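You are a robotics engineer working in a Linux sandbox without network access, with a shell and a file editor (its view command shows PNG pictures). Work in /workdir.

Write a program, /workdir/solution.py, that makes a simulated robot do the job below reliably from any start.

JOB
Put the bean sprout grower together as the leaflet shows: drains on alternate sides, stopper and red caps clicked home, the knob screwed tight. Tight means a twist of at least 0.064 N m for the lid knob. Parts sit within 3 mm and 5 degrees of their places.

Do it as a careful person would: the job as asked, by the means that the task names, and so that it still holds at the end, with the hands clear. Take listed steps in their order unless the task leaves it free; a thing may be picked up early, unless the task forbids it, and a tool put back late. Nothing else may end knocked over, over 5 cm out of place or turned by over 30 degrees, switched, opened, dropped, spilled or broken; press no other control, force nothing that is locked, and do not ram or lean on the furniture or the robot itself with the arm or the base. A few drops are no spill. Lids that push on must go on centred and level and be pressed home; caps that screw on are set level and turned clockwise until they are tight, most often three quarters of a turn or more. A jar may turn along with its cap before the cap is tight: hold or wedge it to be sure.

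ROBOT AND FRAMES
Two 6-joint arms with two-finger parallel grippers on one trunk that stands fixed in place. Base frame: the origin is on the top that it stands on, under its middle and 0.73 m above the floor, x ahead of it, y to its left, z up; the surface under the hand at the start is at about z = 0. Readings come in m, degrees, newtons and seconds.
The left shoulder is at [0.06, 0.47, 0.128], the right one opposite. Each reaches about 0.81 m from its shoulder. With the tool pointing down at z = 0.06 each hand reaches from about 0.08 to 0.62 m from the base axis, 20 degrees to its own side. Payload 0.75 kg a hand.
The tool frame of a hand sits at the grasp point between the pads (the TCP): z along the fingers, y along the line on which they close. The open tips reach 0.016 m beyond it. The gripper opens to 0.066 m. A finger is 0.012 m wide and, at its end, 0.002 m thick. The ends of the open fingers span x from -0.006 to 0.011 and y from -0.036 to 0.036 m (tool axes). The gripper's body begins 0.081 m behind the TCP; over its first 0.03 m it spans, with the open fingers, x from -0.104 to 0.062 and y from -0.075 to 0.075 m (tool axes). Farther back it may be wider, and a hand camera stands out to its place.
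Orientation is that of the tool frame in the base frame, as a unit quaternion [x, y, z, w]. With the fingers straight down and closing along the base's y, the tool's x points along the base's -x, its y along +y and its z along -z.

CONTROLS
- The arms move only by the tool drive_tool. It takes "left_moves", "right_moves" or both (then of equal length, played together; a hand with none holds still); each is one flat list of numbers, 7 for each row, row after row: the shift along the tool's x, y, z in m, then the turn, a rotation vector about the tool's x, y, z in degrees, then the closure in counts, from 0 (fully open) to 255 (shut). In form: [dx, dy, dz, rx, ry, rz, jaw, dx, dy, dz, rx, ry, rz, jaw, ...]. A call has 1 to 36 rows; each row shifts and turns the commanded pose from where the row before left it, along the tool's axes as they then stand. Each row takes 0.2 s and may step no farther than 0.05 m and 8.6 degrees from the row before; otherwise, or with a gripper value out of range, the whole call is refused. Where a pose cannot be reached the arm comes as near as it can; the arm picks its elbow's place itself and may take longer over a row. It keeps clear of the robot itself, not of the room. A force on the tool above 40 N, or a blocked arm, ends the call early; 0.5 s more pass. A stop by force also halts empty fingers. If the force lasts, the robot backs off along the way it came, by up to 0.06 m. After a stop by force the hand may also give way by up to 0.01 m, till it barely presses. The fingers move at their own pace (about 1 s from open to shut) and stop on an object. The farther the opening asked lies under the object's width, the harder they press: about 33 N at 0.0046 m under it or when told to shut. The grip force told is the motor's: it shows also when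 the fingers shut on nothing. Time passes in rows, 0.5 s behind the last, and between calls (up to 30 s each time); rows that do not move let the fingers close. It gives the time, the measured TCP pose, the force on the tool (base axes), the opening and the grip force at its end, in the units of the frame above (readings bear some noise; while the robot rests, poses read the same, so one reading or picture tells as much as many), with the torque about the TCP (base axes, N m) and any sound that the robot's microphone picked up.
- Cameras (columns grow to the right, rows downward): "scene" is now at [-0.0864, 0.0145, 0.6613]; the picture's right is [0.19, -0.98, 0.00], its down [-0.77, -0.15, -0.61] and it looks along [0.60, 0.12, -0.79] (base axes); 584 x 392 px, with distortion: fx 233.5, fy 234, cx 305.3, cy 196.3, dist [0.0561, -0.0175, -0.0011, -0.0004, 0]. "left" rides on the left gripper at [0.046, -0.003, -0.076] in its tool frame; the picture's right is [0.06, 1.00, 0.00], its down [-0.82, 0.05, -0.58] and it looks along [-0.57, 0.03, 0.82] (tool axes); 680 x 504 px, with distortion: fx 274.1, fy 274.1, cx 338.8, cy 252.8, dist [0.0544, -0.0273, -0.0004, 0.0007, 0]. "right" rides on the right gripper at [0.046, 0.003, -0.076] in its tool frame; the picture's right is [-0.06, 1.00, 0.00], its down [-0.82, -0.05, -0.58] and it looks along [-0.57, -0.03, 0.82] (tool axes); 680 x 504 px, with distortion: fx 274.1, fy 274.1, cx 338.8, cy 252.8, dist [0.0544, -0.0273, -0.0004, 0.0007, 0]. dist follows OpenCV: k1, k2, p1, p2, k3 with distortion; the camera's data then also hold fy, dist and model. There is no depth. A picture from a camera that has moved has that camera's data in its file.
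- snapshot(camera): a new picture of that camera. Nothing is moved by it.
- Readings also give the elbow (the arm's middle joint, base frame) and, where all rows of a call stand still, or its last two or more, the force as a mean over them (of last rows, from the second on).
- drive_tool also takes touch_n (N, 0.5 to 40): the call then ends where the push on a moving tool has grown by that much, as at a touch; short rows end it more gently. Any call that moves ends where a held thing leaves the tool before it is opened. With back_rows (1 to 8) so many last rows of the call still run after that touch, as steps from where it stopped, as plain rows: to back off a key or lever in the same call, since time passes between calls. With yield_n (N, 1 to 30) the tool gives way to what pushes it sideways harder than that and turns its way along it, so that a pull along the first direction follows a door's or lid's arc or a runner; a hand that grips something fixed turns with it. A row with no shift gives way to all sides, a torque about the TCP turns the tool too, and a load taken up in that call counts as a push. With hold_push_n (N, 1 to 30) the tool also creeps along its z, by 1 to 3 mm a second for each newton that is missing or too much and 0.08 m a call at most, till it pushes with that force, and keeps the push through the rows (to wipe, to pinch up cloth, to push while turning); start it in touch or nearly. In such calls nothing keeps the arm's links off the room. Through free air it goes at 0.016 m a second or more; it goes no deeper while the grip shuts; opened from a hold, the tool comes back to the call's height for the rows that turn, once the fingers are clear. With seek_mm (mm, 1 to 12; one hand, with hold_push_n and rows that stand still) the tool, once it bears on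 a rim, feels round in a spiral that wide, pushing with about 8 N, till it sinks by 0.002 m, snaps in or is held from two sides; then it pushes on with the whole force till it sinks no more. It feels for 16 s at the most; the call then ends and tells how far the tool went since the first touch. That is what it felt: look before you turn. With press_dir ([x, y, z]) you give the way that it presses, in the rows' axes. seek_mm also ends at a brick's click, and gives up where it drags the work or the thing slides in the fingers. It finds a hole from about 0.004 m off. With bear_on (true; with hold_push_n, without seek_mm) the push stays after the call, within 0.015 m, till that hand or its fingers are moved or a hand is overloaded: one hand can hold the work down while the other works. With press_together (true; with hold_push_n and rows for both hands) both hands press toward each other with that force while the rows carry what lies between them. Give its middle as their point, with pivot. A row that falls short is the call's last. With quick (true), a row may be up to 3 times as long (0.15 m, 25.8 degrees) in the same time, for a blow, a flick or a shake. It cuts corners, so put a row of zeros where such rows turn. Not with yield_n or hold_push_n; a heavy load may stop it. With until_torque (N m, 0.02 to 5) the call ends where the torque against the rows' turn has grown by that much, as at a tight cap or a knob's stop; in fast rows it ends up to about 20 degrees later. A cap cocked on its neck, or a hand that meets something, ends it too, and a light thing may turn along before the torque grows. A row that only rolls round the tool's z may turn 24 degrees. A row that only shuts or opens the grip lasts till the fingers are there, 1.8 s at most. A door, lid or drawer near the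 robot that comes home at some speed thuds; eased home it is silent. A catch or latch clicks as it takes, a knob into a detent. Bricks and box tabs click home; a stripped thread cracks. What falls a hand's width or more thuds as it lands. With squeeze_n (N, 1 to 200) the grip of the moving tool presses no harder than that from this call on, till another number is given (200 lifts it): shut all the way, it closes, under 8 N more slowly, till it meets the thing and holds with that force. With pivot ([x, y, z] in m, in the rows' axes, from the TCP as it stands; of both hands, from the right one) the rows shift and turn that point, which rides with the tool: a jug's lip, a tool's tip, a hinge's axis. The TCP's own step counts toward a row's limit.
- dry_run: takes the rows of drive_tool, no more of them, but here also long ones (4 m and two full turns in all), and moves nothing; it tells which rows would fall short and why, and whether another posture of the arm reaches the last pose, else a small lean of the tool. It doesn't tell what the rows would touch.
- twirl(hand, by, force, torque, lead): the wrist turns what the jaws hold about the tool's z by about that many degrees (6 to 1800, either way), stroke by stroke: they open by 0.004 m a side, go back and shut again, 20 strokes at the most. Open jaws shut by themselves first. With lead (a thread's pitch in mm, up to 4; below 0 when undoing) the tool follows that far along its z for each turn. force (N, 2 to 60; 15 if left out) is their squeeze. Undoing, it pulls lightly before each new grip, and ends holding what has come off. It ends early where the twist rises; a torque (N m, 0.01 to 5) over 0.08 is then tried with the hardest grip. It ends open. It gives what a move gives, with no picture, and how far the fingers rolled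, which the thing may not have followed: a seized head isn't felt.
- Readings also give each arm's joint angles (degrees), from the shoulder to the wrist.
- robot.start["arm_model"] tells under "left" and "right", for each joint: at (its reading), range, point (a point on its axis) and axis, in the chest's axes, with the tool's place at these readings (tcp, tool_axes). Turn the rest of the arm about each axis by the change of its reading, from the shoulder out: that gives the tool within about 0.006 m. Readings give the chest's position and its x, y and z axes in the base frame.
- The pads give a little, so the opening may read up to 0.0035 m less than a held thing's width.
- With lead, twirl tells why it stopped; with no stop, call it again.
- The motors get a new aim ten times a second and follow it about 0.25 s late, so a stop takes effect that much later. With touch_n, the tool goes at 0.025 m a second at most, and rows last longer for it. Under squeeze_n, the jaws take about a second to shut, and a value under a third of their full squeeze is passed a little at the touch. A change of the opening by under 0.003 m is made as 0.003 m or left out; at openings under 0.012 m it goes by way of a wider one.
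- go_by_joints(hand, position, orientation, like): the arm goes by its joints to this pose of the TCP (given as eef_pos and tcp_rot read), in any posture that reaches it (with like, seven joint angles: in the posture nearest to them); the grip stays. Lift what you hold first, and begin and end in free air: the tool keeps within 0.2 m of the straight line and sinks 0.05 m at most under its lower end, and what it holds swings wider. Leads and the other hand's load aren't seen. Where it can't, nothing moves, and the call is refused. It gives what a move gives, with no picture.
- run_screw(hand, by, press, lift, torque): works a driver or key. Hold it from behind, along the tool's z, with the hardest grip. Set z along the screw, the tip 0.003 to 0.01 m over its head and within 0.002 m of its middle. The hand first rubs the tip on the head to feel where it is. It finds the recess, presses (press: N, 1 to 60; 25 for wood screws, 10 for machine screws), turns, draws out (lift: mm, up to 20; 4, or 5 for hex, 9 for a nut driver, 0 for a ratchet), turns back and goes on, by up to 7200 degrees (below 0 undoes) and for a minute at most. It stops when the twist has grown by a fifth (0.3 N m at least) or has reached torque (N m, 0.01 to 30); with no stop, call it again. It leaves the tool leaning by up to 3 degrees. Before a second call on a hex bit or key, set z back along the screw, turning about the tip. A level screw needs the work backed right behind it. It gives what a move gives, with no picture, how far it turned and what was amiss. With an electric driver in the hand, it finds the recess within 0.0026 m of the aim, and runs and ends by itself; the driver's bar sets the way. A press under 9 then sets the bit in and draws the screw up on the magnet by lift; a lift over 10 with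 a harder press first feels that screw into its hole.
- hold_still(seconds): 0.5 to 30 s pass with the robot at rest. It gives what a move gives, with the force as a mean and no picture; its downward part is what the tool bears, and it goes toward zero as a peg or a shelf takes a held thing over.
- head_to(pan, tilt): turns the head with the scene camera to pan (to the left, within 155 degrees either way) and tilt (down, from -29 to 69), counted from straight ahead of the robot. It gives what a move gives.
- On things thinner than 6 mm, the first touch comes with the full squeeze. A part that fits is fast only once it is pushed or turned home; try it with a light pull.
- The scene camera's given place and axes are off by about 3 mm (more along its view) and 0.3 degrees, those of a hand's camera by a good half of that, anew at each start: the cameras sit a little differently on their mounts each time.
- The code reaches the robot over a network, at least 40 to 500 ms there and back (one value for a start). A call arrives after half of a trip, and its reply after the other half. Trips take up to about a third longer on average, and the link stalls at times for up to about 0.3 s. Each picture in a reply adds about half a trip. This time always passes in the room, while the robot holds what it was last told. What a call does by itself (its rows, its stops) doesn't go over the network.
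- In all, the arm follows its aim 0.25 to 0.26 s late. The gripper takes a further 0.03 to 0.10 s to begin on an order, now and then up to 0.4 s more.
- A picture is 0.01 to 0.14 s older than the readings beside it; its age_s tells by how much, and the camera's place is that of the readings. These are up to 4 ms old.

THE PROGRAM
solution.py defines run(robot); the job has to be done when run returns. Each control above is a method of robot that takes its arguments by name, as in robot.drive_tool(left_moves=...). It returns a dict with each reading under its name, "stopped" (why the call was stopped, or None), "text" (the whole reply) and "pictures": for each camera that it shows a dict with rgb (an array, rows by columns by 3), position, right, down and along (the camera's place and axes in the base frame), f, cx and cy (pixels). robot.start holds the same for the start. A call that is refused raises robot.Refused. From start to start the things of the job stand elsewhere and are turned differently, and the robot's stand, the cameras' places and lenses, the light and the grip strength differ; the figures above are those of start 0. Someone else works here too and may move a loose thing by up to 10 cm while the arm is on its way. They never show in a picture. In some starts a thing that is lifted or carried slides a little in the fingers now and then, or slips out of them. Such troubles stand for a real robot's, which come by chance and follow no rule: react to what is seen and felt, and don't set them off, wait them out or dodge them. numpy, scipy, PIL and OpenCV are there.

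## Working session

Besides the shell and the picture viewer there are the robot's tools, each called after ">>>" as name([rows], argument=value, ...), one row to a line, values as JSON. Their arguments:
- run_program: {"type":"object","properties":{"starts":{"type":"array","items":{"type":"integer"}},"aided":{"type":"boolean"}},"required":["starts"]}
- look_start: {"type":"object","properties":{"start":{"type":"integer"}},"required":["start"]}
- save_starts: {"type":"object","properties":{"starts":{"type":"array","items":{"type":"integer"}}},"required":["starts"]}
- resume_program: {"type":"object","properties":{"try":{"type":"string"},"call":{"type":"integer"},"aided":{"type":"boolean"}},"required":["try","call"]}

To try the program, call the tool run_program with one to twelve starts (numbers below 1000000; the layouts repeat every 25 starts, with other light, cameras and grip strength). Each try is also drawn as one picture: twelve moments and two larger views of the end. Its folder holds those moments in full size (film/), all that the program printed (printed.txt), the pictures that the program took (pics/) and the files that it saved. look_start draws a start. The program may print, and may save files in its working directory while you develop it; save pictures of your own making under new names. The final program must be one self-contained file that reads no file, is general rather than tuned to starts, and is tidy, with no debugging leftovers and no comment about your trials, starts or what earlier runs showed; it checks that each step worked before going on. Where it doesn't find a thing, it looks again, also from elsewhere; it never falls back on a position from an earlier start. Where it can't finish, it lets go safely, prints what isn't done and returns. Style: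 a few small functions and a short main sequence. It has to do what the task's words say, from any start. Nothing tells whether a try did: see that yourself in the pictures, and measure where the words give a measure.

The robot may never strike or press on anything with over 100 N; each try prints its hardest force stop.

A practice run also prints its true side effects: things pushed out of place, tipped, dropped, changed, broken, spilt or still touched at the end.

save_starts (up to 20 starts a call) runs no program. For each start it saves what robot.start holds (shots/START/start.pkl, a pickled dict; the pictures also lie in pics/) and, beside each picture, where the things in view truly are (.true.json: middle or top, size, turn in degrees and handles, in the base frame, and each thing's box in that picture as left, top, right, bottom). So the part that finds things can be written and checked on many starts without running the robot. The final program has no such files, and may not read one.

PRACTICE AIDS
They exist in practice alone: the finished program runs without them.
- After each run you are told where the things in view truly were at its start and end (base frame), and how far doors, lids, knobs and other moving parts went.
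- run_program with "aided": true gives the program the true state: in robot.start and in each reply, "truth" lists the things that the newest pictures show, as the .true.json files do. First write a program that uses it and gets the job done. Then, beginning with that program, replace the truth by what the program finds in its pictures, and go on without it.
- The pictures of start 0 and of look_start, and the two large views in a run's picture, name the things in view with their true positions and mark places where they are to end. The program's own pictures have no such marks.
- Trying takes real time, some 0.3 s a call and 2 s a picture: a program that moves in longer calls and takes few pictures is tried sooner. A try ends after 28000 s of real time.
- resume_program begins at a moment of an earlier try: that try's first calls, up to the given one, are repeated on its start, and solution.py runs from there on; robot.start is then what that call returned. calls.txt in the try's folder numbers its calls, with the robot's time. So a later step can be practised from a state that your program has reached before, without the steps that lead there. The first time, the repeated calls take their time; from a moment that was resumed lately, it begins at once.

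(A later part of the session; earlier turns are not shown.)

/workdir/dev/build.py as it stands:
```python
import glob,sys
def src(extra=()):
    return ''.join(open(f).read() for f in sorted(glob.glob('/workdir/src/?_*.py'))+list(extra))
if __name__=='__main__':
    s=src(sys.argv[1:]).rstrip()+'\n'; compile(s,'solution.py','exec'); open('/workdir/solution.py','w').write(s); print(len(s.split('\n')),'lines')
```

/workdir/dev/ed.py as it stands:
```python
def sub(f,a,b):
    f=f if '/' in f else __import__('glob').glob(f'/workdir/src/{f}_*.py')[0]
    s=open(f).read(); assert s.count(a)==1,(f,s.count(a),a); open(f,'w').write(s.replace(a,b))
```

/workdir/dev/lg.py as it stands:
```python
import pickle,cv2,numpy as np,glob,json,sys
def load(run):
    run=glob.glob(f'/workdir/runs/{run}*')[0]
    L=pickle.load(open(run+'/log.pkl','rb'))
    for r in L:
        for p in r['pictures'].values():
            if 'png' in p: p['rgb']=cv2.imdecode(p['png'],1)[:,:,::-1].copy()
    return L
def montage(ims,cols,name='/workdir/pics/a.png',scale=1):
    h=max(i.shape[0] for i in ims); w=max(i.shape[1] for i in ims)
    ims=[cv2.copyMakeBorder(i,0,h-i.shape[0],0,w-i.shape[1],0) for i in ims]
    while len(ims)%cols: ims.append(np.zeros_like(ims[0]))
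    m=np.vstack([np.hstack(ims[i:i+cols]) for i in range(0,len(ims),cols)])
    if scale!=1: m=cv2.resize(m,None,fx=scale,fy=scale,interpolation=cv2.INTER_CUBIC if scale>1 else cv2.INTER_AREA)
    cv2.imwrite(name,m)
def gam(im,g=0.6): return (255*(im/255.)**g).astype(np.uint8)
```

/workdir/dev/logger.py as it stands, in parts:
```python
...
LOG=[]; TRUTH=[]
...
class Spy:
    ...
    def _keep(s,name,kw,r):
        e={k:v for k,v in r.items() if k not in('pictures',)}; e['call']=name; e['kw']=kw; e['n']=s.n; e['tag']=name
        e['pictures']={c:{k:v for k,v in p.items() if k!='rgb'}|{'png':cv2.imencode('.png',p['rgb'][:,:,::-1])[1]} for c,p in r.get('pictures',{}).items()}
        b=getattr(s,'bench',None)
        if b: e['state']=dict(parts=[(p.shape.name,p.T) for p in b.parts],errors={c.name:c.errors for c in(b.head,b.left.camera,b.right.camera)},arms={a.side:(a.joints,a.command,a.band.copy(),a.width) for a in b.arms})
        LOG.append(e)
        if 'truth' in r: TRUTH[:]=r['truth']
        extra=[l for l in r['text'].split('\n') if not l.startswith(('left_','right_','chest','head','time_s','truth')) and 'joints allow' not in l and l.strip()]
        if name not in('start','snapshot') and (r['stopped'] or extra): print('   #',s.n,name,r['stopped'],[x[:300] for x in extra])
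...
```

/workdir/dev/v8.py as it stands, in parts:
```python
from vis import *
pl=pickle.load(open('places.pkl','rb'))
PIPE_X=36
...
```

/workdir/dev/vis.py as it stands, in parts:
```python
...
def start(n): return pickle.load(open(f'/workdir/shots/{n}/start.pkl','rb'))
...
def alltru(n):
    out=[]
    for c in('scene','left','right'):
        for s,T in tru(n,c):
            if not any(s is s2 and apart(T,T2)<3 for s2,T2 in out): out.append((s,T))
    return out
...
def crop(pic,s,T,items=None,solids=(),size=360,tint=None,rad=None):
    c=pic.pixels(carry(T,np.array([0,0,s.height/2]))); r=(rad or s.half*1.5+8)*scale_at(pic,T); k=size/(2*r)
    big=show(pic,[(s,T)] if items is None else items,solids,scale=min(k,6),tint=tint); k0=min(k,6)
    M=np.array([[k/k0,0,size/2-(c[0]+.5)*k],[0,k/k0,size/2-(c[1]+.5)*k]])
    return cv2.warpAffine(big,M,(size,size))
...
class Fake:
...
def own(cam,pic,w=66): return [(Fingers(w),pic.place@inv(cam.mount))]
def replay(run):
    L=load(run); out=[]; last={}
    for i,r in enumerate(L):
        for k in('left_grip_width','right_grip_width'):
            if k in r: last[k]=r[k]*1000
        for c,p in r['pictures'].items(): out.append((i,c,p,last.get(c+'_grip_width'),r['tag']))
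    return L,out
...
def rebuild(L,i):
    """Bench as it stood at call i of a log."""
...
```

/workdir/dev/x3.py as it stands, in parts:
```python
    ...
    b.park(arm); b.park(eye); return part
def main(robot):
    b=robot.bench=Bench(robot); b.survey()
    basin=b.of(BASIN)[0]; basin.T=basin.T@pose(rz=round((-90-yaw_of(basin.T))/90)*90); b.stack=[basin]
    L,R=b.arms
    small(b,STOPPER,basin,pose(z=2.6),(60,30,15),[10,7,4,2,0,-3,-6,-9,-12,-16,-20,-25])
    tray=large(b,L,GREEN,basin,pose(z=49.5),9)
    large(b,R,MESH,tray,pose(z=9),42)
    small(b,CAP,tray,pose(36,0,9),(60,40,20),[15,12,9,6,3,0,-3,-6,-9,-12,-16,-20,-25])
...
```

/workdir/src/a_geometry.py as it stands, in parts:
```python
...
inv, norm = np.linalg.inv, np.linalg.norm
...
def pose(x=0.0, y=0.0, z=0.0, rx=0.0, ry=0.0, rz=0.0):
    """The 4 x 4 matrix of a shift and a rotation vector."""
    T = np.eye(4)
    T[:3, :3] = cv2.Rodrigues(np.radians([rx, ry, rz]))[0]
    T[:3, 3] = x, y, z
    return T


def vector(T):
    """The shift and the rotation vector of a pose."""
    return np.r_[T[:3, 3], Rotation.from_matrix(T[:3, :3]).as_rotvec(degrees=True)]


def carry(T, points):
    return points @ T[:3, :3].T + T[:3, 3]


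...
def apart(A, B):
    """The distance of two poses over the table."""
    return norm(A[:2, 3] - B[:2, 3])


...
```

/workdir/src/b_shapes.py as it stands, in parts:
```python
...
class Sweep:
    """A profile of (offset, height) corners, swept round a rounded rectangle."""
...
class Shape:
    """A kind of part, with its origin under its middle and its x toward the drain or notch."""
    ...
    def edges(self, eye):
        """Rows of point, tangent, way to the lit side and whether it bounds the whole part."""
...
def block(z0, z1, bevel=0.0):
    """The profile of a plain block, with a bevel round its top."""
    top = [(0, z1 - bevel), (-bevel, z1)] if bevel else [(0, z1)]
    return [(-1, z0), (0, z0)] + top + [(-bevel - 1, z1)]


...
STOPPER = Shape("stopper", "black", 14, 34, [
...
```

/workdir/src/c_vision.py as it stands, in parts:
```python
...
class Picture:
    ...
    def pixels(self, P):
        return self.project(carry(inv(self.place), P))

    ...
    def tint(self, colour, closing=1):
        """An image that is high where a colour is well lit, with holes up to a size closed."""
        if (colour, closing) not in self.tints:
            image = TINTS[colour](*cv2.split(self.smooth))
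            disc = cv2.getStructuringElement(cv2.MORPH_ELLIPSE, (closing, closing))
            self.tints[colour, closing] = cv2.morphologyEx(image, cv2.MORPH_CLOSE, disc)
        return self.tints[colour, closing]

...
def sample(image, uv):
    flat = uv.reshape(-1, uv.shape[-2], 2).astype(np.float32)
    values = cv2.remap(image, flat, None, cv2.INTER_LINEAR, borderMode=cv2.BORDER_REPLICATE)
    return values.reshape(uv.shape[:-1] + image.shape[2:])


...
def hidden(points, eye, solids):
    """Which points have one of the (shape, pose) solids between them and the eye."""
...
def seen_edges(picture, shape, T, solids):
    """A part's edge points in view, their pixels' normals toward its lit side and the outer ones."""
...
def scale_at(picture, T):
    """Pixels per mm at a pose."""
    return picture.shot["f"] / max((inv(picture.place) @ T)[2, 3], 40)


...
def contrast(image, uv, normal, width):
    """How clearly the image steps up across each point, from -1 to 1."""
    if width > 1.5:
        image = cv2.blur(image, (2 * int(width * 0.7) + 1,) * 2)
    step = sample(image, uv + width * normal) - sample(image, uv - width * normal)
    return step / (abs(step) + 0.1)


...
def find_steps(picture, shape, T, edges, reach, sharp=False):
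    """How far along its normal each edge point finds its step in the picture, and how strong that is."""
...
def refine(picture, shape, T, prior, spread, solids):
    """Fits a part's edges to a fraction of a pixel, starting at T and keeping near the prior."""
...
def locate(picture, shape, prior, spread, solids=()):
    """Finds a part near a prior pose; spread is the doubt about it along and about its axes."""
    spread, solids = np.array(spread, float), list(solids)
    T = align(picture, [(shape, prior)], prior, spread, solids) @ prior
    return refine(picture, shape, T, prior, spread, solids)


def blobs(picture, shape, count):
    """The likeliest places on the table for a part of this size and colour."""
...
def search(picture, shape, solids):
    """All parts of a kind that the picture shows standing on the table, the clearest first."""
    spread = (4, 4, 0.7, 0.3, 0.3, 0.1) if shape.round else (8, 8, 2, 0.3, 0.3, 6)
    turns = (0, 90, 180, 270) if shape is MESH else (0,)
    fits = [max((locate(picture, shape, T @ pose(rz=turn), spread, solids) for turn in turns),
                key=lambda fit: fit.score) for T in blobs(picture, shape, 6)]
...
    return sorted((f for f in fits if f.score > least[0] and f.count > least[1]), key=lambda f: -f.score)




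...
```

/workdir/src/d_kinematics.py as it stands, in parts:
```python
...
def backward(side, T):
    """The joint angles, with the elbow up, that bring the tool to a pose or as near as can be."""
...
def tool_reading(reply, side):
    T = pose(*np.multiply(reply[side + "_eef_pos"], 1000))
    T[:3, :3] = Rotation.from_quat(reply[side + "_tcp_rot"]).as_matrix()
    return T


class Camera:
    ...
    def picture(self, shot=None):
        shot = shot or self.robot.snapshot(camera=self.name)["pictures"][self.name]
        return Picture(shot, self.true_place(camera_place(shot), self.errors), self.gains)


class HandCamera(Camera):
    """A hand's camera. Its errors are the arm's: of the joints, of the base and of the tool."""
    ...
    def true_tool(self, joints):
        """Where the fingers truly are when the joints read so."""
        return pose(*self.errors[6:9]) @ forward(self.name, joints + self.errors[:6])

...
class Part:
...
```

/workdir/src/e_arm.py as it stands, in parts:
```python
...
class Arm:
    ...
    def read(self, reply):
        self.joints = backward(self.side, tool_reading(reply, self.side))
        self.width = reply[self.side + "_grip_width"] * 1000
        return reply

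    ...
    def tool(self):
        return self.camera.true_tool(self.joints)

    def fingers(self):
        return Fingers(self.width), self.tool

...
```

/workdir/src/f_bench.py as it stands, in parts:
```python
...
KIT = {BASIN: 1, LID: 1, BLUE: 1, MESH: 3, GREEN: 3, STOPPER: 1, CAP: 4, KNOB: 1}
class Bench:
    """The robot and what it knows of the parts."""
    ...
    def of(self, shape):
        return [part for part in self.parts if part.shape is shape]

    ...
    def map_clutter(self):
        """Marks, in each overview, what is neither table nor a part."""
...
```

View /workdir/pics/a.png

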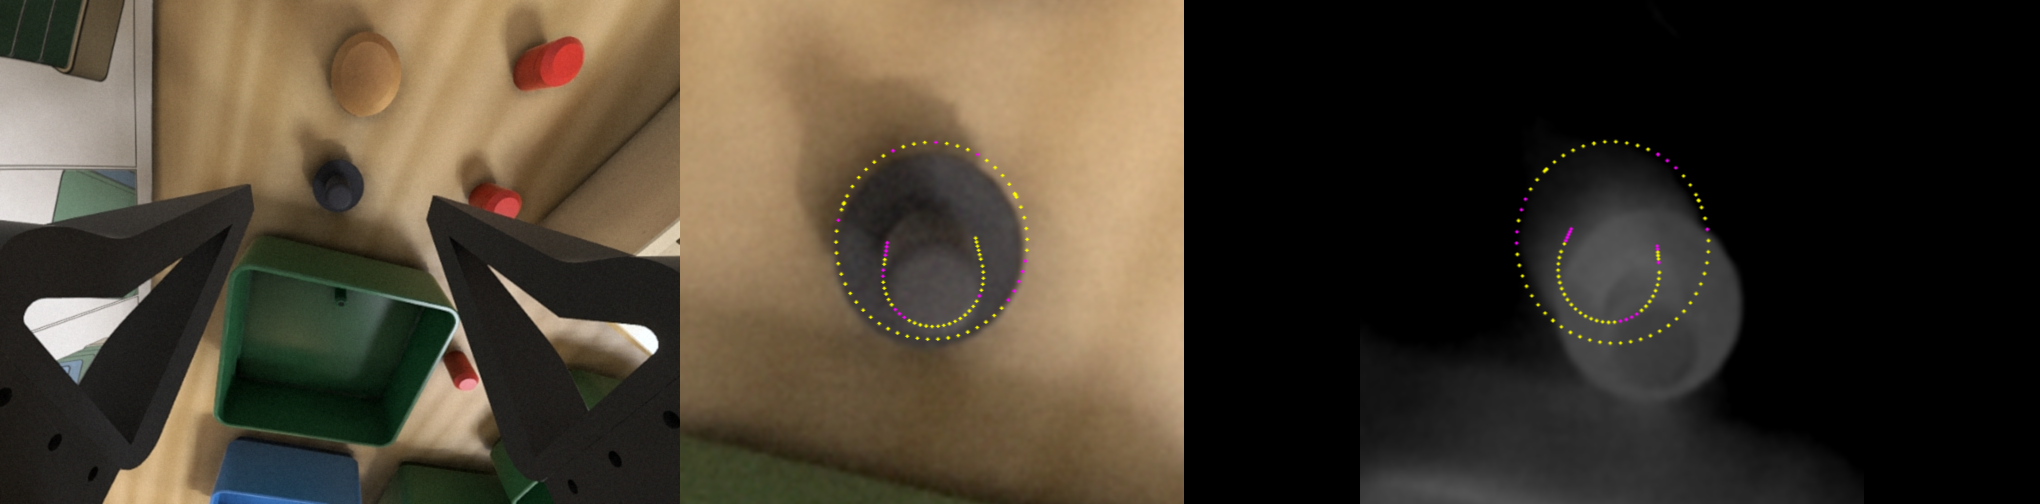

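```bash
cd /workdir/dev; python3 - <<'E'
from ed import sub
sub('c','''"black": lambda r, g, b: -np.maximum(r, g)}''','''"black": lambda r, g, b: 3 * (b - r) / (r + g + b + 0.15) - 0.4 * g}''')
sub('c','''    return points[keep], normal[keep], outer[keep]
''','''    if shape is STOPPER:
        beside = points - inward
        beyond = beside + 50 * (beside - own_eye) / norm(beside - own_eye, axis=1)[:, None]
        keep &= ~hidden(beyond, own_eye, [(shape, np.eye(4))])
    return points[keep], normal[keep], outer[keep]
''')
sub('c','''    rows = shape.edges(carry(inv(T), eye))
''','''    own_eye = carry(inv(T), eye)
    rows = shape.edges(own_eye)
''')
E
cat > v11.py <<'E'
from vis import *
ims=[]
for run,k in(('012',-1),('011',-2),('010',-1),('011',-1)):
    L,out=replay(run); i,c,p,w,tag=out[k]; b=rebuild(L,i); arm=b.left; pic=arm.camera.picture(p); part=b.of(STOPPER)[0]; sp=(4,4,.7,.3,.3,.01)
    if (run,k)==('011',-1):
        part.T=arm.tool@inv(arm.camera.true_tool(backward('left',tool_reading(L[31],'left'))))@part.T; sp=(2,2,1,2,2,.01)
    f=locate(pic,STOPPER,part.T,sp,[arm.fingers()]); print(vector(inv(part.T)@f.T),f.share,f.count,f.score)
    ims+=[crop(pic,STOPPER,f.T,solids=[arm.fingers()],size=330),crop(pic,STOPPER,f.T,items=[],size=330,tint=('black',))]
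montage(ims,4)
pl=pickle.load(open('places.pkl','rb')); T_,F_=[],[]
for n in range(25):
    rb=Fake(start(n)); tr=alltru(n)
    for c in('left','right'):
        if pl[n,c] is None: continue
        cam=HandCamera(rb,c); pic=cam.picture(rb.start['pictures'][c]); pic.place=pl[n,c]; sol=own(cam,pic)+[x for x in tr if not x[0].round]
        U=[U for s,U in tr if s is STOPPER]
        for T in blobs(pic,STOPPER,6):
            f=locate(pic,STOPPER,T,(4,4,.7,.3,.3,.1),sol)
            (T_ if U and apart(U[0],f.T)<6 else F_).append((round(float(f.score),2),int(f.count)))
print(sorted(T_)); print(sorted(x for x in F_ if x[1]>20)[-8:])
E
python3 v11.py
```

```text
[-0.09  1.39 -0.12 -0.03 -0.11 -0.  ] 0.7972972972972973 59 0.5062914273223361
[-1.65  3.11 -0.17  0.   -0.1  -0.  ] 0.6052631578947368 46 0.43529120244477926
[ 0.07  1.82  0.25  0.03 -0.25 -0.  ] 0.5050505050505051 50 0.3817799036362478
[-3.07  0.41 -0.01  0.3  -1.6  -0.  ] 0.4166666666666667 20 0.24892201181501153
[(0.0, 0), (0.0, 4), (0.0, 5), (0.01, 5), (0.01, 11), (0.02, 3), (0.02, 22), (0.05, 11), (0.05, 19), (0.06, 12), (0.06, 13), (0.08, 9), (0.09, 20), (0.11, 17), (0.14, 30), (0.14, 36), (0.15, 38), (0.21, 18), (0.21, 29), (0.33, 40), (0.36, 18), (0.37, 9), (0.38, 38)]
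[(0.04, 23), (0.05, 27), (0.06, 45), (0.11, 21), (0.11, 22), (0.11, 30), (0.11, 60), (0.14, 71)]
```

View /workdir/pics/a.png

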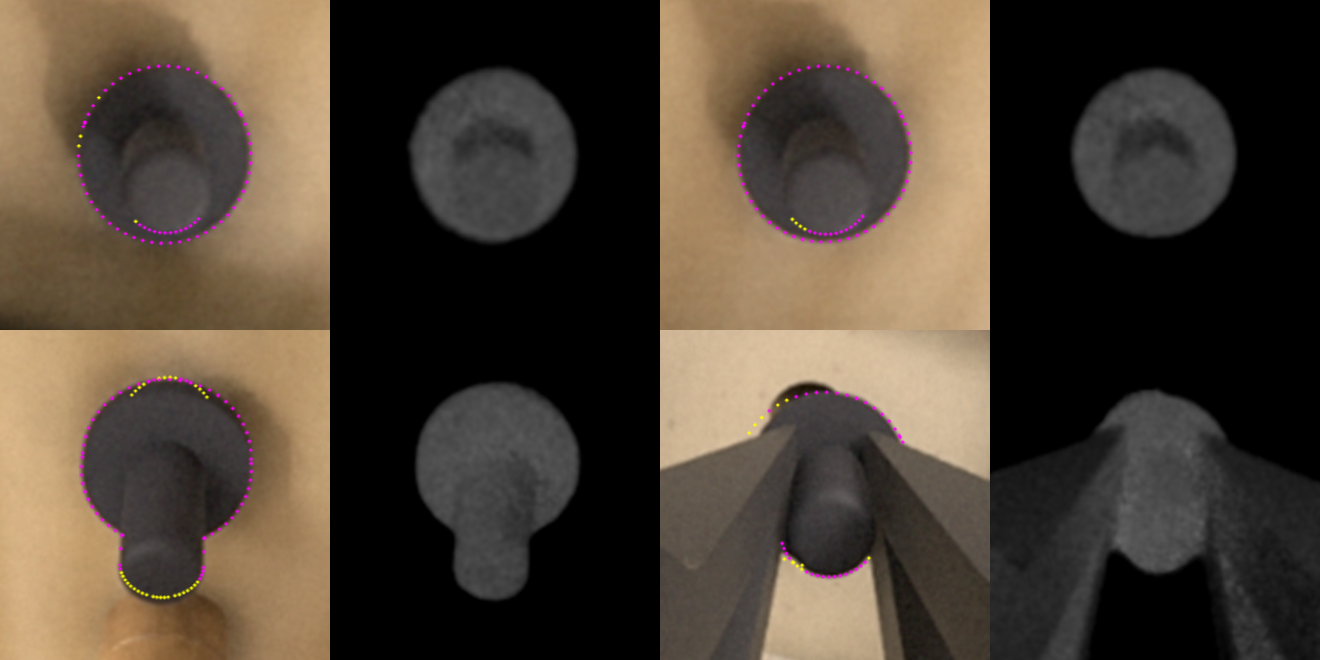

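```bash
cd /workdir/dev; cat > v12.py <<'E'
from vis import *
print([ (t['name'],t['size']) for t in json.load(open('/workdir/shots/4/pics/000_scene.true.json'))['things']])
views=[]
for run in('010','011','012'):
    L,out=replay(run); b=rebuild(L,25)
    for i,c,p,w,tag in out:
        if c!='scene' and 0<i<=26:
            cam=getattr(b,c).camera; pic=cam.picture(p); part=b.of(STOPPER)[0]; sol=own(cam,pic)+[(q.shape,q.T) for q in b.parts if q is not part]
            f=locate(pic,STOPPER,part.T,(4,4,.7,.3,.3,.01),sol)
            if f.score>.2 and f.count>25:
                d=pic.place[:3,3]-f.T[:3,3]; views.append((pic,f.T,sol)); print(run,i,c,round(norm(d)),round(np.degrees(np.arccos(d[2]/norm(d)))),f.share,f.score)
import itertools
res=[]
for z0,t,rs,ch in itertools.product((5,6,7,8,9,10),(2,3,4),(6,6.5,7),(0,1.5)):
    STOPPER=Shape("stopper","black",14,34,[Sweep(7,7,block(0,z0)),Sweep(14,14,block(z0,z0+t)),Sweep(rs,rs,block(z0+t,34,ch))])
    e=[]
    for pic,T,sol in views:
        if norm(pic.place[:3,3]-T[:3,3])>200 and len(e)%2: e.append(0); continue
        f=refine(pic,STOPPER,T,T,np.array((4,4,.7,.3,.3,.01)),sol); ed=seen_edges(pic,STOPPER,f.T,sol); off,st=find_steps(pic,STOPPER,f.T,ed,1.5,True)
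        e.append(np.mean(np.minimum(off[ed[2]]**2,1)))
    res.append((np.mean(e),z0,t,rs,ch))
for r in sorted(res)[:8]: print(r)
E
time python3 v12.py
```

```text
[('drip basin', [0.136, 0.136, 0.055]), ('sprouting tray', [0.124, 0.124, 0.044]), ('seed mesh', [0.112, 0.112, 0.024]), ('sprouting tray', [0.124, 0.124, 0.044]), ('seed mesh', [0.112, 0.112, 0.024]), ('sprouting tray', [0.124, 0.124, 0.044]), ('seed mesh', [0.112, 0.112, 0.024]), ('watering tray', [0.124, 0.124, 0.044]), ('grower lid', [0.124, 0.124, 0.036]), ('basin stopper', [0.028, 0.028, 0.034]), ('siphon cap', [0.018, 0.018, 0.024]), ('siphon cap', [0.018, 0.018, 0.024]), ('siphon cap', [0.018, 0.018, 0.024]), ('siphon cap', [0.018, 0.018, 0.024]), ('lid knob', [0.03, 0.03, 0.025]), ('sprout grower leaflet', [0.42, 0.193, 0.265])]
010 6 left 343 30 0.6956521739130435 0.5440590070641559
010 9 left 319 19 0.4691358024691358 0.33064041561405205
010 18 right 349 32 0.43157894736842106 0.20030855544716367
010 25 left 144 35 0.5050505050505051 0.3817799036362478
011 6 left 343 29 0.7021276595744681 0.549585703839647
011 9 left 320 19 0.48148148148148145 0.34814197776194405
011 25 left 165 12 0.6052631578947368 0.43529120244477926
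012 9 left 321 19 0.6666666666666666 0.48838257299038607
012 18 right 350 32 0.49473684210526314 0.21781520397709347
012 25 left 166 11 0.7972972972972973 0.5062914273223361
(np.float64(0.06969571309584184), 9, 3, 6.5, 1.5)
(np.float64(0.07449703568536503), 8, 4, 6.5, 1.5)
(np.float64(0.08813642643146705), 9, 4, 6.5, 1.5)
(np.float64(0.08978506053119709), 10, 3, 6.5, 0)
(np.float64(0.09348393252324215), 9, 4, 6.5, 0)
(np.float64(0.0937949627639165), 8, 3, 6.5, 1.5)
(np.float64(0.10150460380506221), 10, 4, 6.5, 0)
(np.float64(0.10507497295227183), 10, 3, 6.5, 1.5)
real	0m13.668s
user	0m13.608s
sys	0m0.232s
```

```bash
cd /workdir/dev; python3 - <<'E'
from ed import sub
sub('b','''Sweep(8, 8, block(0, 10)), Sweep(14, 14, block(10, 13)), Sweep(6.5, 6.5, block(13, 34, 1.5))])''','''Sweep(7, 7, block(0, 8.5)), Sweep(14, 14, block(8.5, 12)), Sweep(6.5, 6.5, block(12, 34, 1.5))], rim=0)''')
E
python3 v11.py; sed -i 's/pose(z=2.6)/pose(z=4)/' x3.py;  python3 build.py logger.py x3.py
```

```text
[-0.17  1.56  0.04  0.13  0.02  0.  ] 0.8108108108108109 60 0.5320454449267001
[-1.72  3.3   0.02  0.06  0.03 -0.  ] 0.8421052631578947 64 0.6243657061928196
[ 0.07  1.31  0.82  0.25 -0.29 -0.  ] 0.5595238095238095 47 0.43242947481015104
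[-3.11  0.49 -0.53 -0.08 -1.7  -0.  ] 0.35714285714285715 15 0.21145929943542094
[(0.0, 0), (0.0, 2), (0.0, 2), (0.0, 2), (0.0, 3), (0.0, 4), (0.0, 9), (0.0, 14), (0.01, 5), (0.01, 5), (0.03, 4), (0.03, 5), (0.03, 8), (0.03, 15), (0.04, 5), (0.04, 8), (0.05, 18), (0.09, 16), (0.15, 19), (0.22, 14), (0.22, 21), (0.24, 6), (0.49, 11)]
[(0.05, 39), (0.05, 44), (0.1, 57), (0.14, 68)]
1127 lines
```

>>> run_program(starts=[4], aided=true)

```text
start 4: the program ran to its end; ended at 71 s after 23 calls; force stops 0; side effects: none; picture: runs/013_start4/film.png
truly, at the start (base frame, m): drip basin middle [0.257, 0.0, 0.028], turned -108.0 degrees; sprouting tray middle [0.187, 0.179, 0.022], turned -90.0 degrees; seed mesh middle [0.27, -0.165, 0.012], turned -94.0 degrees; sprouting tray middle [0.255, 0.33, 0.022], turned -85.0 degrees; seed mesh middle [0.312, -0.321, 0.012], turned -109.0 degrees; sprouting tray middle [0.428, 0.169, 0.022], turned -87.0 degrees; seed mesh middle [0.42, -0.16, 0.012], turned -84.0 degrees; watering tray middle [0.42, 0.341, 0.022], turned -88.0 degrees; grower lid middle [0.494, -0.341, 0.018], turned -59.0 degrees; basin stopper middle [0.461, 0.04, 0.017], turned -87.0 degrees; siphon cap middle [0.33, 0.142, 0.012], turned -114.0 degrees; siphon cap middle [0.376, 0.021, 0.012], turned -68.0 degrees; siphon cap middle [0.388, -0.041, 0.012], turned -85.0 degrees; siphon cap middle [0.464, -0.059, 0.012], turned -75.0 degrees; lid knob middle [0.465, -0.011, 0.013], turned -101.0 degrees; sprout grower leaflet middle [0.657, 0.026, 0.133], turned -88.0 degrees
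truly, at the end (base frame, m): drip basin middle [0.257, 0.0, 0.028], turned -108.0 degrees; sprouting tray middle [0.187, 0.179, 0.022], turned -90.0 degrees; seed mesh middle [0.27, -0.165, 0.012], turned -94.0 degrees; sprouting tray middle [0.255, 0.33, 0.022], turned -85.0 degrees; seed mesh middle [0.312, -0.321, 0.012], turned -109.0 degrees; sprouting tray middle [0.428, 0.169, 0.022], turned -87.0 degrees; seed mesh middle [0.42, -0.16, 0.012], turned -84.0 degrees; watering tray middle [0.42, 0.341, 0.022], turned -88.0 degrees; grower lid middle [0.494, -0.341, 0.018], turned -59.0 degrees; basin stopper middle [0.461, 0.04, 0.017], turned -87.0 degrees; siphon cap middle [0.33, 0.142, 0.012], turned -114.0 degrees; siphon cap middle [0.376, 0.021, 0.012], turned -68.0 degrees; siphon cap middle [0.388, -0.041, 0.012], turned -85.0 degrees; siphon cap middle [0.464, -0.059, 0.012], turned -75.0 degrees; lid knob middle [0.465, -0.011, 0.013], turned -101.0 degrees; mung bean tin middle [0.342, 0.51, 0.067], turned -90.0 degrees
Traceback (most recent call last):
  File "solution.py", line 1073, in run
    try: main(spy)
         ~~~~^^^^^
  File "solution.py", line 1122, in main
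    small(b,STOPPER,basin,pose(z=4),(60,30,15),[10,7,4,2,0,-3,-6,-9,-12,-16,-20,-25])
    ~~~~~^^^^^^^^^^^^^^^^^^^^^^^^^^^^^^^^^^^^^^^^^^^^^^^^^^^^^^^^^^^^^^^^^^^^^^^^^^^^
  File "solution.py", line 1083, in small
    arm,part,place=fetch(b,b.arms,shape,base,[seat@pose(rz=a) for a in range(0,360,15)])
                   ~~~~~^^^^^^^^^^^^^^^^^^^^^^^^^^^^^^^^^^^^^^^^^^^^^^^^^^^^^^^^^^^^^^^^
  File "solution.py", line 1018, in fetch
    arm, part, grip, place = plan(bench, arms, bench.loose(shape), base, places)
                             ~~~~^^^^^^^^^^^^^^^^^^^^^^^^^^^^^^^^^^^^^^^^^^^^^^^
  File "solution.py", line 968, in plan
    raise Trouble("no hand can reach it")
<run_path>.Trouble: no hand can reach it
```

```bash
cd /workdir/dev; cat > v13.py <<'E'
from vis import *
ims=[]
L,out=replay('013'); b=rebuild(L,len(L)-1)
for i,c,p,w,tag in out:
    if c!='scene' and 0<i:
        cam=getattr(b,c).camera; pic=cam.picture(p); sol=own(cam,pic)+[(q.shape,q.T) for q in b.parts if not q.shape.round]
        f=locate(pic,STOPPER,pose(463,41),(4,4,.7,.3,.3,.01),sol); P,N,o=seen_edges(pic,STOPPER,f.T,sol)
        if len(P)>10:
            print(i,c,f.share,f.count,f.score,len(P),o.sum(),len(STOPPER.edges(carry(inv(f.T),pic.place[:3,3]))))
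            off,st=find_steps(pic,STOPPER,f.T,(P,N,o),1.5); print(off[::4],st[::4])
            ims+=[crop(pic,STOPPER,f.T,solids=sol,size=300),crop(pic,STOPPER,f.T,items=[],size=300,tint=('black',))]
montage(ims,4)
E
python3 v13.py
```

```text
6 left 0.5 16 0.39169782400131226 33 33 135
[0.82 1.47 1.65 1.41 1.28 1.16 0.99 1.26 0.92] [0.13 0.11 0.09 0.1  0.1  0.15 0.15 0.11 0.15]
9 left 0.3717948717948718 29 0.23844395628851703 78 78 136
[ 1.26  1.37  0.73  1.23  1.53  1.47  1.28  1.67  1.21  1.27  1.22  0.83  1.38  1.25  0.55 -1.13  0.94  1.34  1.33  1.1 ] [0.08 0.09 0.14 0.12 0.1  0.09 0.09 0.11 0.13 0.09 0.11 0.12 0.11 0.1  0.13 0.1  0.13 0.1  0.09 0.11]
11 left 0.10909090909090909 12 0.01439290795444457 110 110 136
[ 1.19  1.7   1.71 -1.   -1.   -0.97 -2.   -1.   -1.    0.24 -1.    1.68  1.56 -1.    1.57 -1.   -1.    1.49 -1.    1.43  1.55  1.58  1.41  0.46  1.29  1.47  1.25 -1.  ] [0.1  0.1  0.11 0.   0.   0.05 0.   0.   0.   0.13 0.   0.09 0.11 0.   0.11 0.   0.   0.09 0.   0.1  0.1  0.11 0.11 0.11 0.1  0.12 0.12 0.  ]
16 right 0.3146067415730337 28 0.12112260138713084 89 89 135
[ 1.28  1.15  1.66 -0.26 -1.46 -1.88  1.51  1.6   1.47  1.48  1.31  1.46  1.52  1.5   1.66  1.27  1.16  1.05  1.32  1.17  1.37  1.39  1.67] [0.09 0.1  0.11 0.04 0.04 0.   0.09 0.1  0.1  0.11 0.09 0.12 0.11 0.1  0.11 0.11 0.13 0.13 0.09 0.13 0.1  0.08 0.12]
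18 right 0.23170731707317074 19 0.06142267228449334 82 82 136
[ 1.54  1.6   1.53  1.51  1.47  0.93  1.31  0.93  1.64  1.54  1.63 -1.22  1.55  1.4   1.42  1.55  1.32 -0.82 -1.    1.55  0.01] [0.1  0.11 0.11 0.11 0.09 0.12 0.09 0.11 0.11 0.1  0.11 0.05 0.12 0.11 0.12 0.12 0.1  0.05 0.   0.1  0.11]
```

View /workdir/pics/a.png

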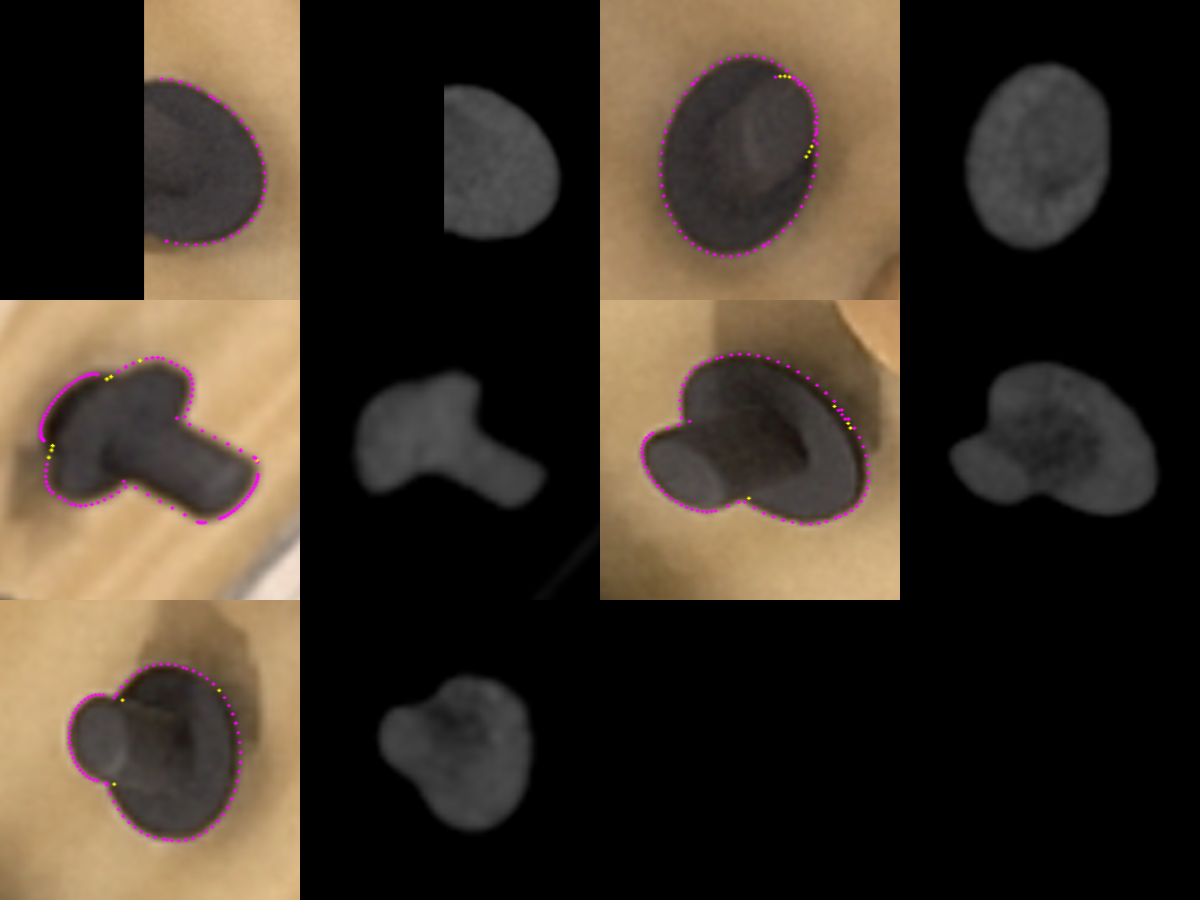

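```bash
cd /workdir/dev; python3 - <<'E'
from ed import sub
sub('c','''3 * (b - r) / (r + g + b + 0.15) - 0.4 * g}''','''2 * np.maximum(b - 0.8 * r - 0.25 * g, -0.19)}''')
E
python3 v11.py; python3 v13.py | grep -v '^\['
```

```text
[-0.17  1.56  0.04  0.13  0.02  0.  ] 0.8108108108108109 60 0.4412753839750548
[-1.73  3.3   0.02  0.06  0.04  0.  ] 0.8026315789473685 61 0.515546441078186
[ 0.07  1.32  0.82  0.26 -0.29 -0.  ] 0.9880952380952381 83 0.6831687349412177
[-3.05  0.47 -0.56 -0.16 -1.8  -0.  ] 0.7209302325581395 31 0.39228170481548236
[(0.0, 90), (0.01, 60), (0.02, 32), (0.02, 76), (0.03, 61), (0.05, 102), (0.07, 66), (0.1, 55), (0.1, 79), (0.13, 71), (0.14, 78), (0.17, 37), (0.19, 41), (0.25, 91), (0.31, 72), (0.31, 82), (0.4, 57), (0.44, 83), (0.49, 16), (0.54, 82), (0.58, 45), (0.68, 24), (0.71, 76)]
[(0.0, 22), (0.0, 27), (0.03, 31), (0.06, 57), (0.07, 59), (0.12, 22)]
6 left 1.0 32 0.7195742130279541 33 33 135
9 left 0.9487179487179487 74 0.5656574891634006 78 78 136
11 left 0.6909090909090909 76 0.07842490420853797 110 110 136
16 right 0.9662921348314607 86 0.32845308521512995 89 89 135
18 right 0.975609756097561 80 0.22510318086659323 82 82 136
```

```bash
cd /workdir/dev; cat > v14.py <<'E'
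from vis import *
pl=pickle.load(open('places.pkl','rb')); ims=[]
for n in range(25):
    rb=Fake(start(n)); tr=alltru(n)
    for c in('left','right'):
        if pl[n,c] is None: continue
        cam=HandCamera(rb,c); pic=cam.picture(rb.start['pictures'][c]); pic.place=pl[n,c]; sol=own(cam,pic)+[x for x in tr if not x[0].round]
        for U in [U for s,U in tr if s is STOPPER]:
            f=locate(pic,STOPPER,U,(4,4,.7,.3,.3,.1),sol); P,N,o=seen_edges(pic,STOPPER,f.T,sol)
            if len(P)<35: continue
            uv=pic.pixels(carry(f.T,P)); rgb=np.median(sample(pic.smooth,uv+N*max(2,2*scale_at(pic,U))),axis=0)
            bl=any(apart(T,U)<8 for T in blobs(pic,STOPPER,6))
            print(n,c,'%.2f %.2f %d'%(f.share,f.score,f.count),rgb,'b/r %.2f'%(rgb[2]/rgb[0]),'con %.2f'%contrast(pic.tint('black'),uv,N,1.5).mean(),bl)
E
python3 v14.py
```

```text
0 left 1.00 0.72 76 [0.17 0.15 0.14] b/r 0.79 con 0.72 True
0 right 0.92 0.42 82 [0.2  0.17 0.14] b/r 0.73 con 0.66 True
1 left 1.00 0.61 45 [0.18 0.15 0.13] b/r 0.76 con 0.71 True
2 left 0.71 0.40 57 [0.2  0.17 0.16] b/r 0.80 con 0.68 True
2 right 0.89 0.14 70 [0.21 0.17 0.14] b/r 0.67 con 0.65 True
3 left 0.73 0.16 41 [0.2  0.17 0.13] b/r 0.66 con 0.49 False
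4 left 1.00 0.07 80 [0.17 0.14 0.12] b/r 0.70 con 0.69 True
5 left 1.00 0.53 82 [0.15 0.13 0.11] b/r 0.73 con 0.71 True
6 left 0.77 0.31 72 [0.2  0.18 0.15] b/r 0.74 con 0.67 True
7 right 1.00 0.07 67 [0.18 0.15 0.12] b/r 0.67 con 0.68 True
11 left 0.96 0.13 78 [0.18 0.15 0.13] b/r 0.71 con 0.69 True
12 left 1.00 0.03 102 [0.15 0.12 0.1 ] b/r 0.66 con 0.69 True
15 left 0.72 0.01 58 [0.19 0.15 0.12] b/r 0.65 con 0.65 True
16 left 0.86 0.00 89 [0.17 0.13 0.1 ] b/r 0.57 con 0.66 True
17 left 0.95 0.02 76 [0.16 0.13 0.1 ] b/r 0.63 con 0.67 True
18 left 0.97 0.12 56 [0.16 0.14 0.11] b/r 0.69 con 0.66 True
19 left 1.00 0.26 91 [0.16 0.13 0.12] b/r 0.74 con 0.70 True
20 left 0.74 0.02 60 [0.19 0.16 0.13] b/r 0.69 con 0.65 True
21 left 1.00 0.19 38 [0.16 0.13 0.11] b/r 0.70 con 0.71 True
24 left 0.99 0.32 80 [0.17 0.14 0.12] b/r 0.73 con 0.70 True
```

```bash
cd /workdir/dev; python3 - <<'E'
from ed import sub
sub('c','''(g < 0.27) & (b > 0.72 * r) & (b > 0.72 * g) & (b < 1.35 * r)''','''(g < 0.27) & (b > (0.35 + 1.5 * g) * r) & (b < 1.35 * r) & (r > 0.9 * g)''')
E
python3 v11.py; python3 v14.py | cut -c1-25,60-; python3 v13.py | grep -v '^\['
```

```text
[-0.17  1.56  0.04  0.13  0.02  0.  ] 0.8108108108108109 60 0.4412753839750548
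[-1.73  3.3   0.02  0.06  0.04  0.  ] 0.8026315789473685 61 0.515546441078186
[ 0.07  1.32  0.82  0.26 -0.29 -0.  ] 0.9880952380952381 83 0.6913996835549673
[-3.05  0.47 -0.56 -0.16 -1.8  -0.  ] 0.7209302325581395 31 0.4020887474358694
[(0.0, 0), (0.3, 41), (0.4, 60), (0.42, 61), (0.46, 76), (0.47, 91), (0.48, 57), (0.49, 72), (0.55, 71), (0.61, 83), (0.63, 55), (0.66, 66), (0.66, 78), (0.68, 24), (0.69, 79), (0.69, 102), (0.7, 82), (0.7, 91), (0.71, 16), (0.71, 20), (0.71, 32), (0.71, 37), (0.71, 45), (0.71, 76), (0.71, 82)]
[(0.02, 32), (0.15, 22), (0.17, 21), (0.25, 21)]
0 left 1.00 0.72 76 [0.17
0 right 0.92 0.61 82 [0.2e
1 left 1.00 0.71 45 [0.18
2 left 0.71 0.48 57 [0.2 
2 right 0.89 0.56 70 [0.2e
3 left 0.73 0.30 41 [0.2 e
4 left 1.00 0.69 80 [0.17
5 left 1.00 0.71 82 [0.15
6 left 0.77 0.50 72 [0.2 
7 right 1.00 0.66 67 [0.1e
11 left 0.96 0.66 78 [0.1e
12 left 1.00 0.69 102 [0.ue
15 left 0.72 0.39 58 [0.1e
16 left 0.86 0.45 89 [0.1e
17 left 0.95 0.48 76 [0.1e
18 left 0.97 0.63 56 [0.1e
19 left 1.00 0.70 91 [0.1e
20 left 0.74 0.42 60 [0.1e
21 left 1.00 0.71 38 [0.1e
24 left 0.99 0.70 80 [0.1e
6 left 1.0 32 0.7195742130279541 33 33 135
9 left 0.9487179487179487 74 0.668504305374928 78 78 136
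11 left 0.6909090909090909 76 0.41689028026643865 110 110 136
16 right 0.9662921348314607 86 0.6219643528541823 89 89 135
18 right 0.975609756097561 80 0.6431519453331235 82 82 136
```

```bash
cd /workdir/dev; python3 - <<'E'
from ed import sub
sub('c','''    least = (0.13 if shape is STOPPER else 0.22, 30 if shape.round else 60)
    return sorted((f for f in fits if f.score > least[0] and f.count > least[1]), key=lambda f: -f.score)''','''    clear = [fit for fit in fits if fit.score > 0.22 and fit.count > (30 if shape.round else 60)]
    return sorted(clear, key=lambda fit: -fit.score)''')
s=open('logger.py').read()
s=s.replace("arms={a.side:(a.joints,a.command,a.band.copy(),a.width) for a in b.arms})","arms={a.side:(a.joints,a.command,a.band.copy(),a.width) for a in b.arms},stack=[b.parts.index(p) for p in b.stack if p in b.parts],hands={a.side:(a.opening,a.load and (a.load[0].name,a.load[1])) for a in b.arms})")
s+='''def restore(robot,run,i):
    import glob
    L=pickle.load(open(glob.glob(f'/workdir/runs/{run}*')[0]+'/log.pkl','rb'))
    def dec(r):
        for p in r['pictures'].values(): p['rgb']=cv2.imdecode(p['png'],1)[:,:,::-1].copy()
        return r
    now=robot.start; robot.start=dec(L[0]); b=Bench(robot); robot.start=now; LOG[:]=[{k:v for k,v in L[0].items()}]+L[1:i+1]; robot.n=i
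    for p in L[0]['pictures'].values(): del p['rgb']
    by={s.name:s for s in KIT}
    first=next(r for r in L[1:] if 'scene' in r['pictures'] and r['call']=='snapshot'); b.overviews.append(b.head.picture(dec(first)['pictures']['scene'])); del first['pictures']['scene']['rgb']
    b.parts=[Part(by[n],T) for n,T in next(r['state']['parts'] for r in L if len(r.get('state',{}).get('parts',[]))>=14)]; b.map_clutter()
    st=L[min(i+1,len(L)-1)]['state']; b.parts=[Part(by[n],T) for n,T in st['parts']]; b.stack=[b.parts[k] for k in st['stack']]
    for c in(b.head,b.left.camera,b.right.camera): c.errors=st['errors'][c.name]
    st=L[i]['state']
    for a in b.arms:
        a.joints,a.command,a.band,a.width=st['arms'][a.side]; a.opening,load=st['hands'][a.side]; a.load=load and (by[load[0]],load[1])
        if a.side+'_eef_pos' in now: a.read(now)
    robot.bench=b; return b
'''
open('logger.py','w').write(s)
s=open('x3.py').read().replace("def main(robot):\n","def main(robot):\n    import os; print(os.path.exists('/workdir/runs/013_start4/log.pkl'),os.getcwd())\n"); open('x3.py','w').write(s)
E
python3 build.py logger.py x3.py
```

```text
1146 lines
```

>>> run_program(starts=[4], aided=true)

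```text
start 4: the program ran to its end; ended at 192 s after 101 calls; force stops 0; side effects: gr mesh is still touched; picture: runs/014_start4/film.png
truly, at the start (base frame, m): drip basin middle [0.257, 0.0, 0.028], turned -108.0 degrees; sprouting tray middle [0.187, 0.179, 0.022], turned -90.0 degrees; seed mesh middle [0.27, -0.165, 0.012], turned -94.0 degrees; sprouting tray middle [0.255, 0.33, 0.022], turned -85.0 degrees; seed mesh middle [0.312, -0.321, 0.012], turned -109.0 degrees; sprouting tray middle [0.428, 0.169, 0.022], turned -87.0 degrees; seed mesh middle [0.42, -0.16, 0.012], turned -84.0 degrees; watering tray middle [0.42, 0.341, 0.022], turned -88.0 degrees; grower lid middle [0.494, -0.341, 0.018], turned -59.0 degrees; basin stopper middle [0.461, 0.04, 0.017], turned -87.0 degrees; siphon cap middle [0.33, 0.142, 0.012], turned -114.0 degrees; siphon cap middle [0.376, 0.021, 0.012], turned -68.0 degrees; siphon cap middle [0.388, -0.041, 0.012], turned -85.0 degrees; siphon cap middle [0.464, -0.059, 0.012], turned -75.0 degrees; lid knob middle [0.465, -0.011, 0.013], turned -101.0 degrees; sprout grower leaflet middle [0.657, 0.026, 0.133], turned -88.0 degrees
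truly, at the end (base frame, m): drip basin middle [0.257, 0.0, 0.028], turned -108.0 degrees; sprouting tray middle [0.187, 0.179, 0.022], turned -90.0 degrees; seed mesh middle [0.27, -0.165, 0.012], turned -94.0 degrees; sprouting tray middle [0.255, 0.33, 0.022], turned -85.0 degrees; seed mesh middle [0.312, -0.321, 0.012], turned -109.0 degrees; sprouting tray middle [0.257, 0.001, 0.071], turned -108.0 degrees; seed mesh middle [0.255, 0.003, 0.113], turned -107.0 degrees; watering tray middle [0.42, 0.341, 0.022], turned -88.0 degrees; grower lid middle [0.494, -0.341, 0.018], turned -59.0 degrees; siphon cap middle [0.33, 0.142, 0.012], turned -114.0 degrees; siphon cap middle [0.376, 0.021, 0.012], turned -68.0 degrees; siphon cap middle [0.388, -0.041, 0.012], turned -85.0 degrees; siphon cap middle [0.464, -0.059, 0.012], turned -75.0 degrees; lid knob middle [0.465, -0.011, 0.013], turned -101.0 degrees; sprout grower leaflet middle [0.657, 0.026, 0.133], turned -88.0 degrees; mung bean tin middle [0.342, 0.51, 0.067], turned -90.0 degrees
nd green tray [ 0.48 -0.29  0.16 -0.25 -0.18 -0.02] share 0.95 count 148 score 0.69
pipe marks [105.95  11.65  12.59  40.  ]
  at grip [-0.29  0.45 -0.68 -0.11 -0.27 -0.04]
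  closed 2.1 [-0.66  0.31  0.43 -0.1  -0.26 -0.06]
  lifted 2.1
  find basin [ 2.73  1.92  0.25 -0.56 -0.14 -0.34] share 0.91 count 203 score 0.11
  find green tray [ 1.78  1.22 -0.33 -0.04  0.41 -0.52] share 0.75 count 143 score 0.10
75  rel [ 2.8   0.05 12.1   0.08  0.38 -0.68] ([256.0, -2.0, 83.0], -108.0, 0, [0.06, 0.106]) ([257.0, 0.0, 28.0], -108.0, 0, [0.0, 0.055])
  find green tray [ 0.15  0.16  0.08 -0.01 -0.04 -0.  ] share 0.77 count 147 score 0.11
80  rel [ 0.55  0.32 10.27  0.09 -0.23 -0.02] ([257.0, 0.0, 81.0], -108.0, 0, [0.058, 0.104]) ([257.0, 0.0, 28.0], -108.0, 0, [0.0, 0.055])
  tool err [ 0.21  0.17  0.73  0.06 -0.46 -0.  ]
  find green tray [-0.15 -0.19 -0.68 -0.36  0.42 -0.1 ] share 0.79 count 154 score 0.11
82  rel [ 0.07 -0.01  0.05 -0.3  -0.03 -0.11] ([257.0, 1.0, 71.0], -108.0, 0, [0.049, 0.093]) ([257.0, 0.0, 28.0], -108.0, 0, [0.0, 0.055])
  find green tray [-0.1   0.04 -0.2   0.01  0.21  0.06] share 0.77 count 150 score 0.12
85  rel [-0.03  0.02 -0.15 -0.29  0.18 -0.05] ([257.0, 1.0, 71.0], -108.0, 0, [0.049, 0.093]) ([257.0, 0.0, 28.0], -108.0, 0, [0.0, 0.055])
  find basin [-1.18 -0.93  0.59  0.05 -0.08  0.27] share 1.00 count 37 score 0.51
  find green tray [-1.17 -1.34 -0.05  0.2  -0.37  0.46] share 0.75 count 96 score 0.50
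own rel [ 0.04 -0.34 -0.79 -0.15 -0.11  0.13]
plan 0.0 right [ 424.3  -158.91    0.      0.      0.    -83.47] grip 180.0 0.0 place 0.0
  find mesh [ 0.73 -1.04  0.6   0.1  -0.05  0.  ] share 0.89 count 110 score 0.64
  at grip [-0.38  0.48  0.8   0.17  0.01 -0.1 ]
  closed 4.7 [-0.92  0.63  0.49  0.   -0.01 -0.11]
  lifted 4.7
  find green tray [-0.71  1.53  0.68  0.57  0.46  0.39] share 1.00 count 93 score 0.74
  find mesh [-0.37 -0.84  0.5  -0.31  0.2   0.28] share 0.96 count 27 score 0.71
Traceback (most recent call last):
  File "solution.py", line 1073, in run
    try: main(spy)
         ~~~~^^^^^
  File "solution.py", line 1143, in main
    large(b,R,MESH,tray,pose(z=9),42)
    ~~~~~^^^^^^^^^^^^^^^^^^^^^^^^^^^^
  File "solution.py", line 1125, in large
    watch(b,arm,eye.camera.picture(),part,(3,3,3,2,2,2)); m=vector(inv(goal)@part.T)
    ~~~~~^^^^^^^^^^^^^^^^^^^^^^^^^^^^^^^^^^^^^^^^^^^^^^^
  File "solution.py", line 1036, in watch
    raise Trouble("it is not seen in the hand")
<run_path>.Trouble: it is not seen in the hand
```

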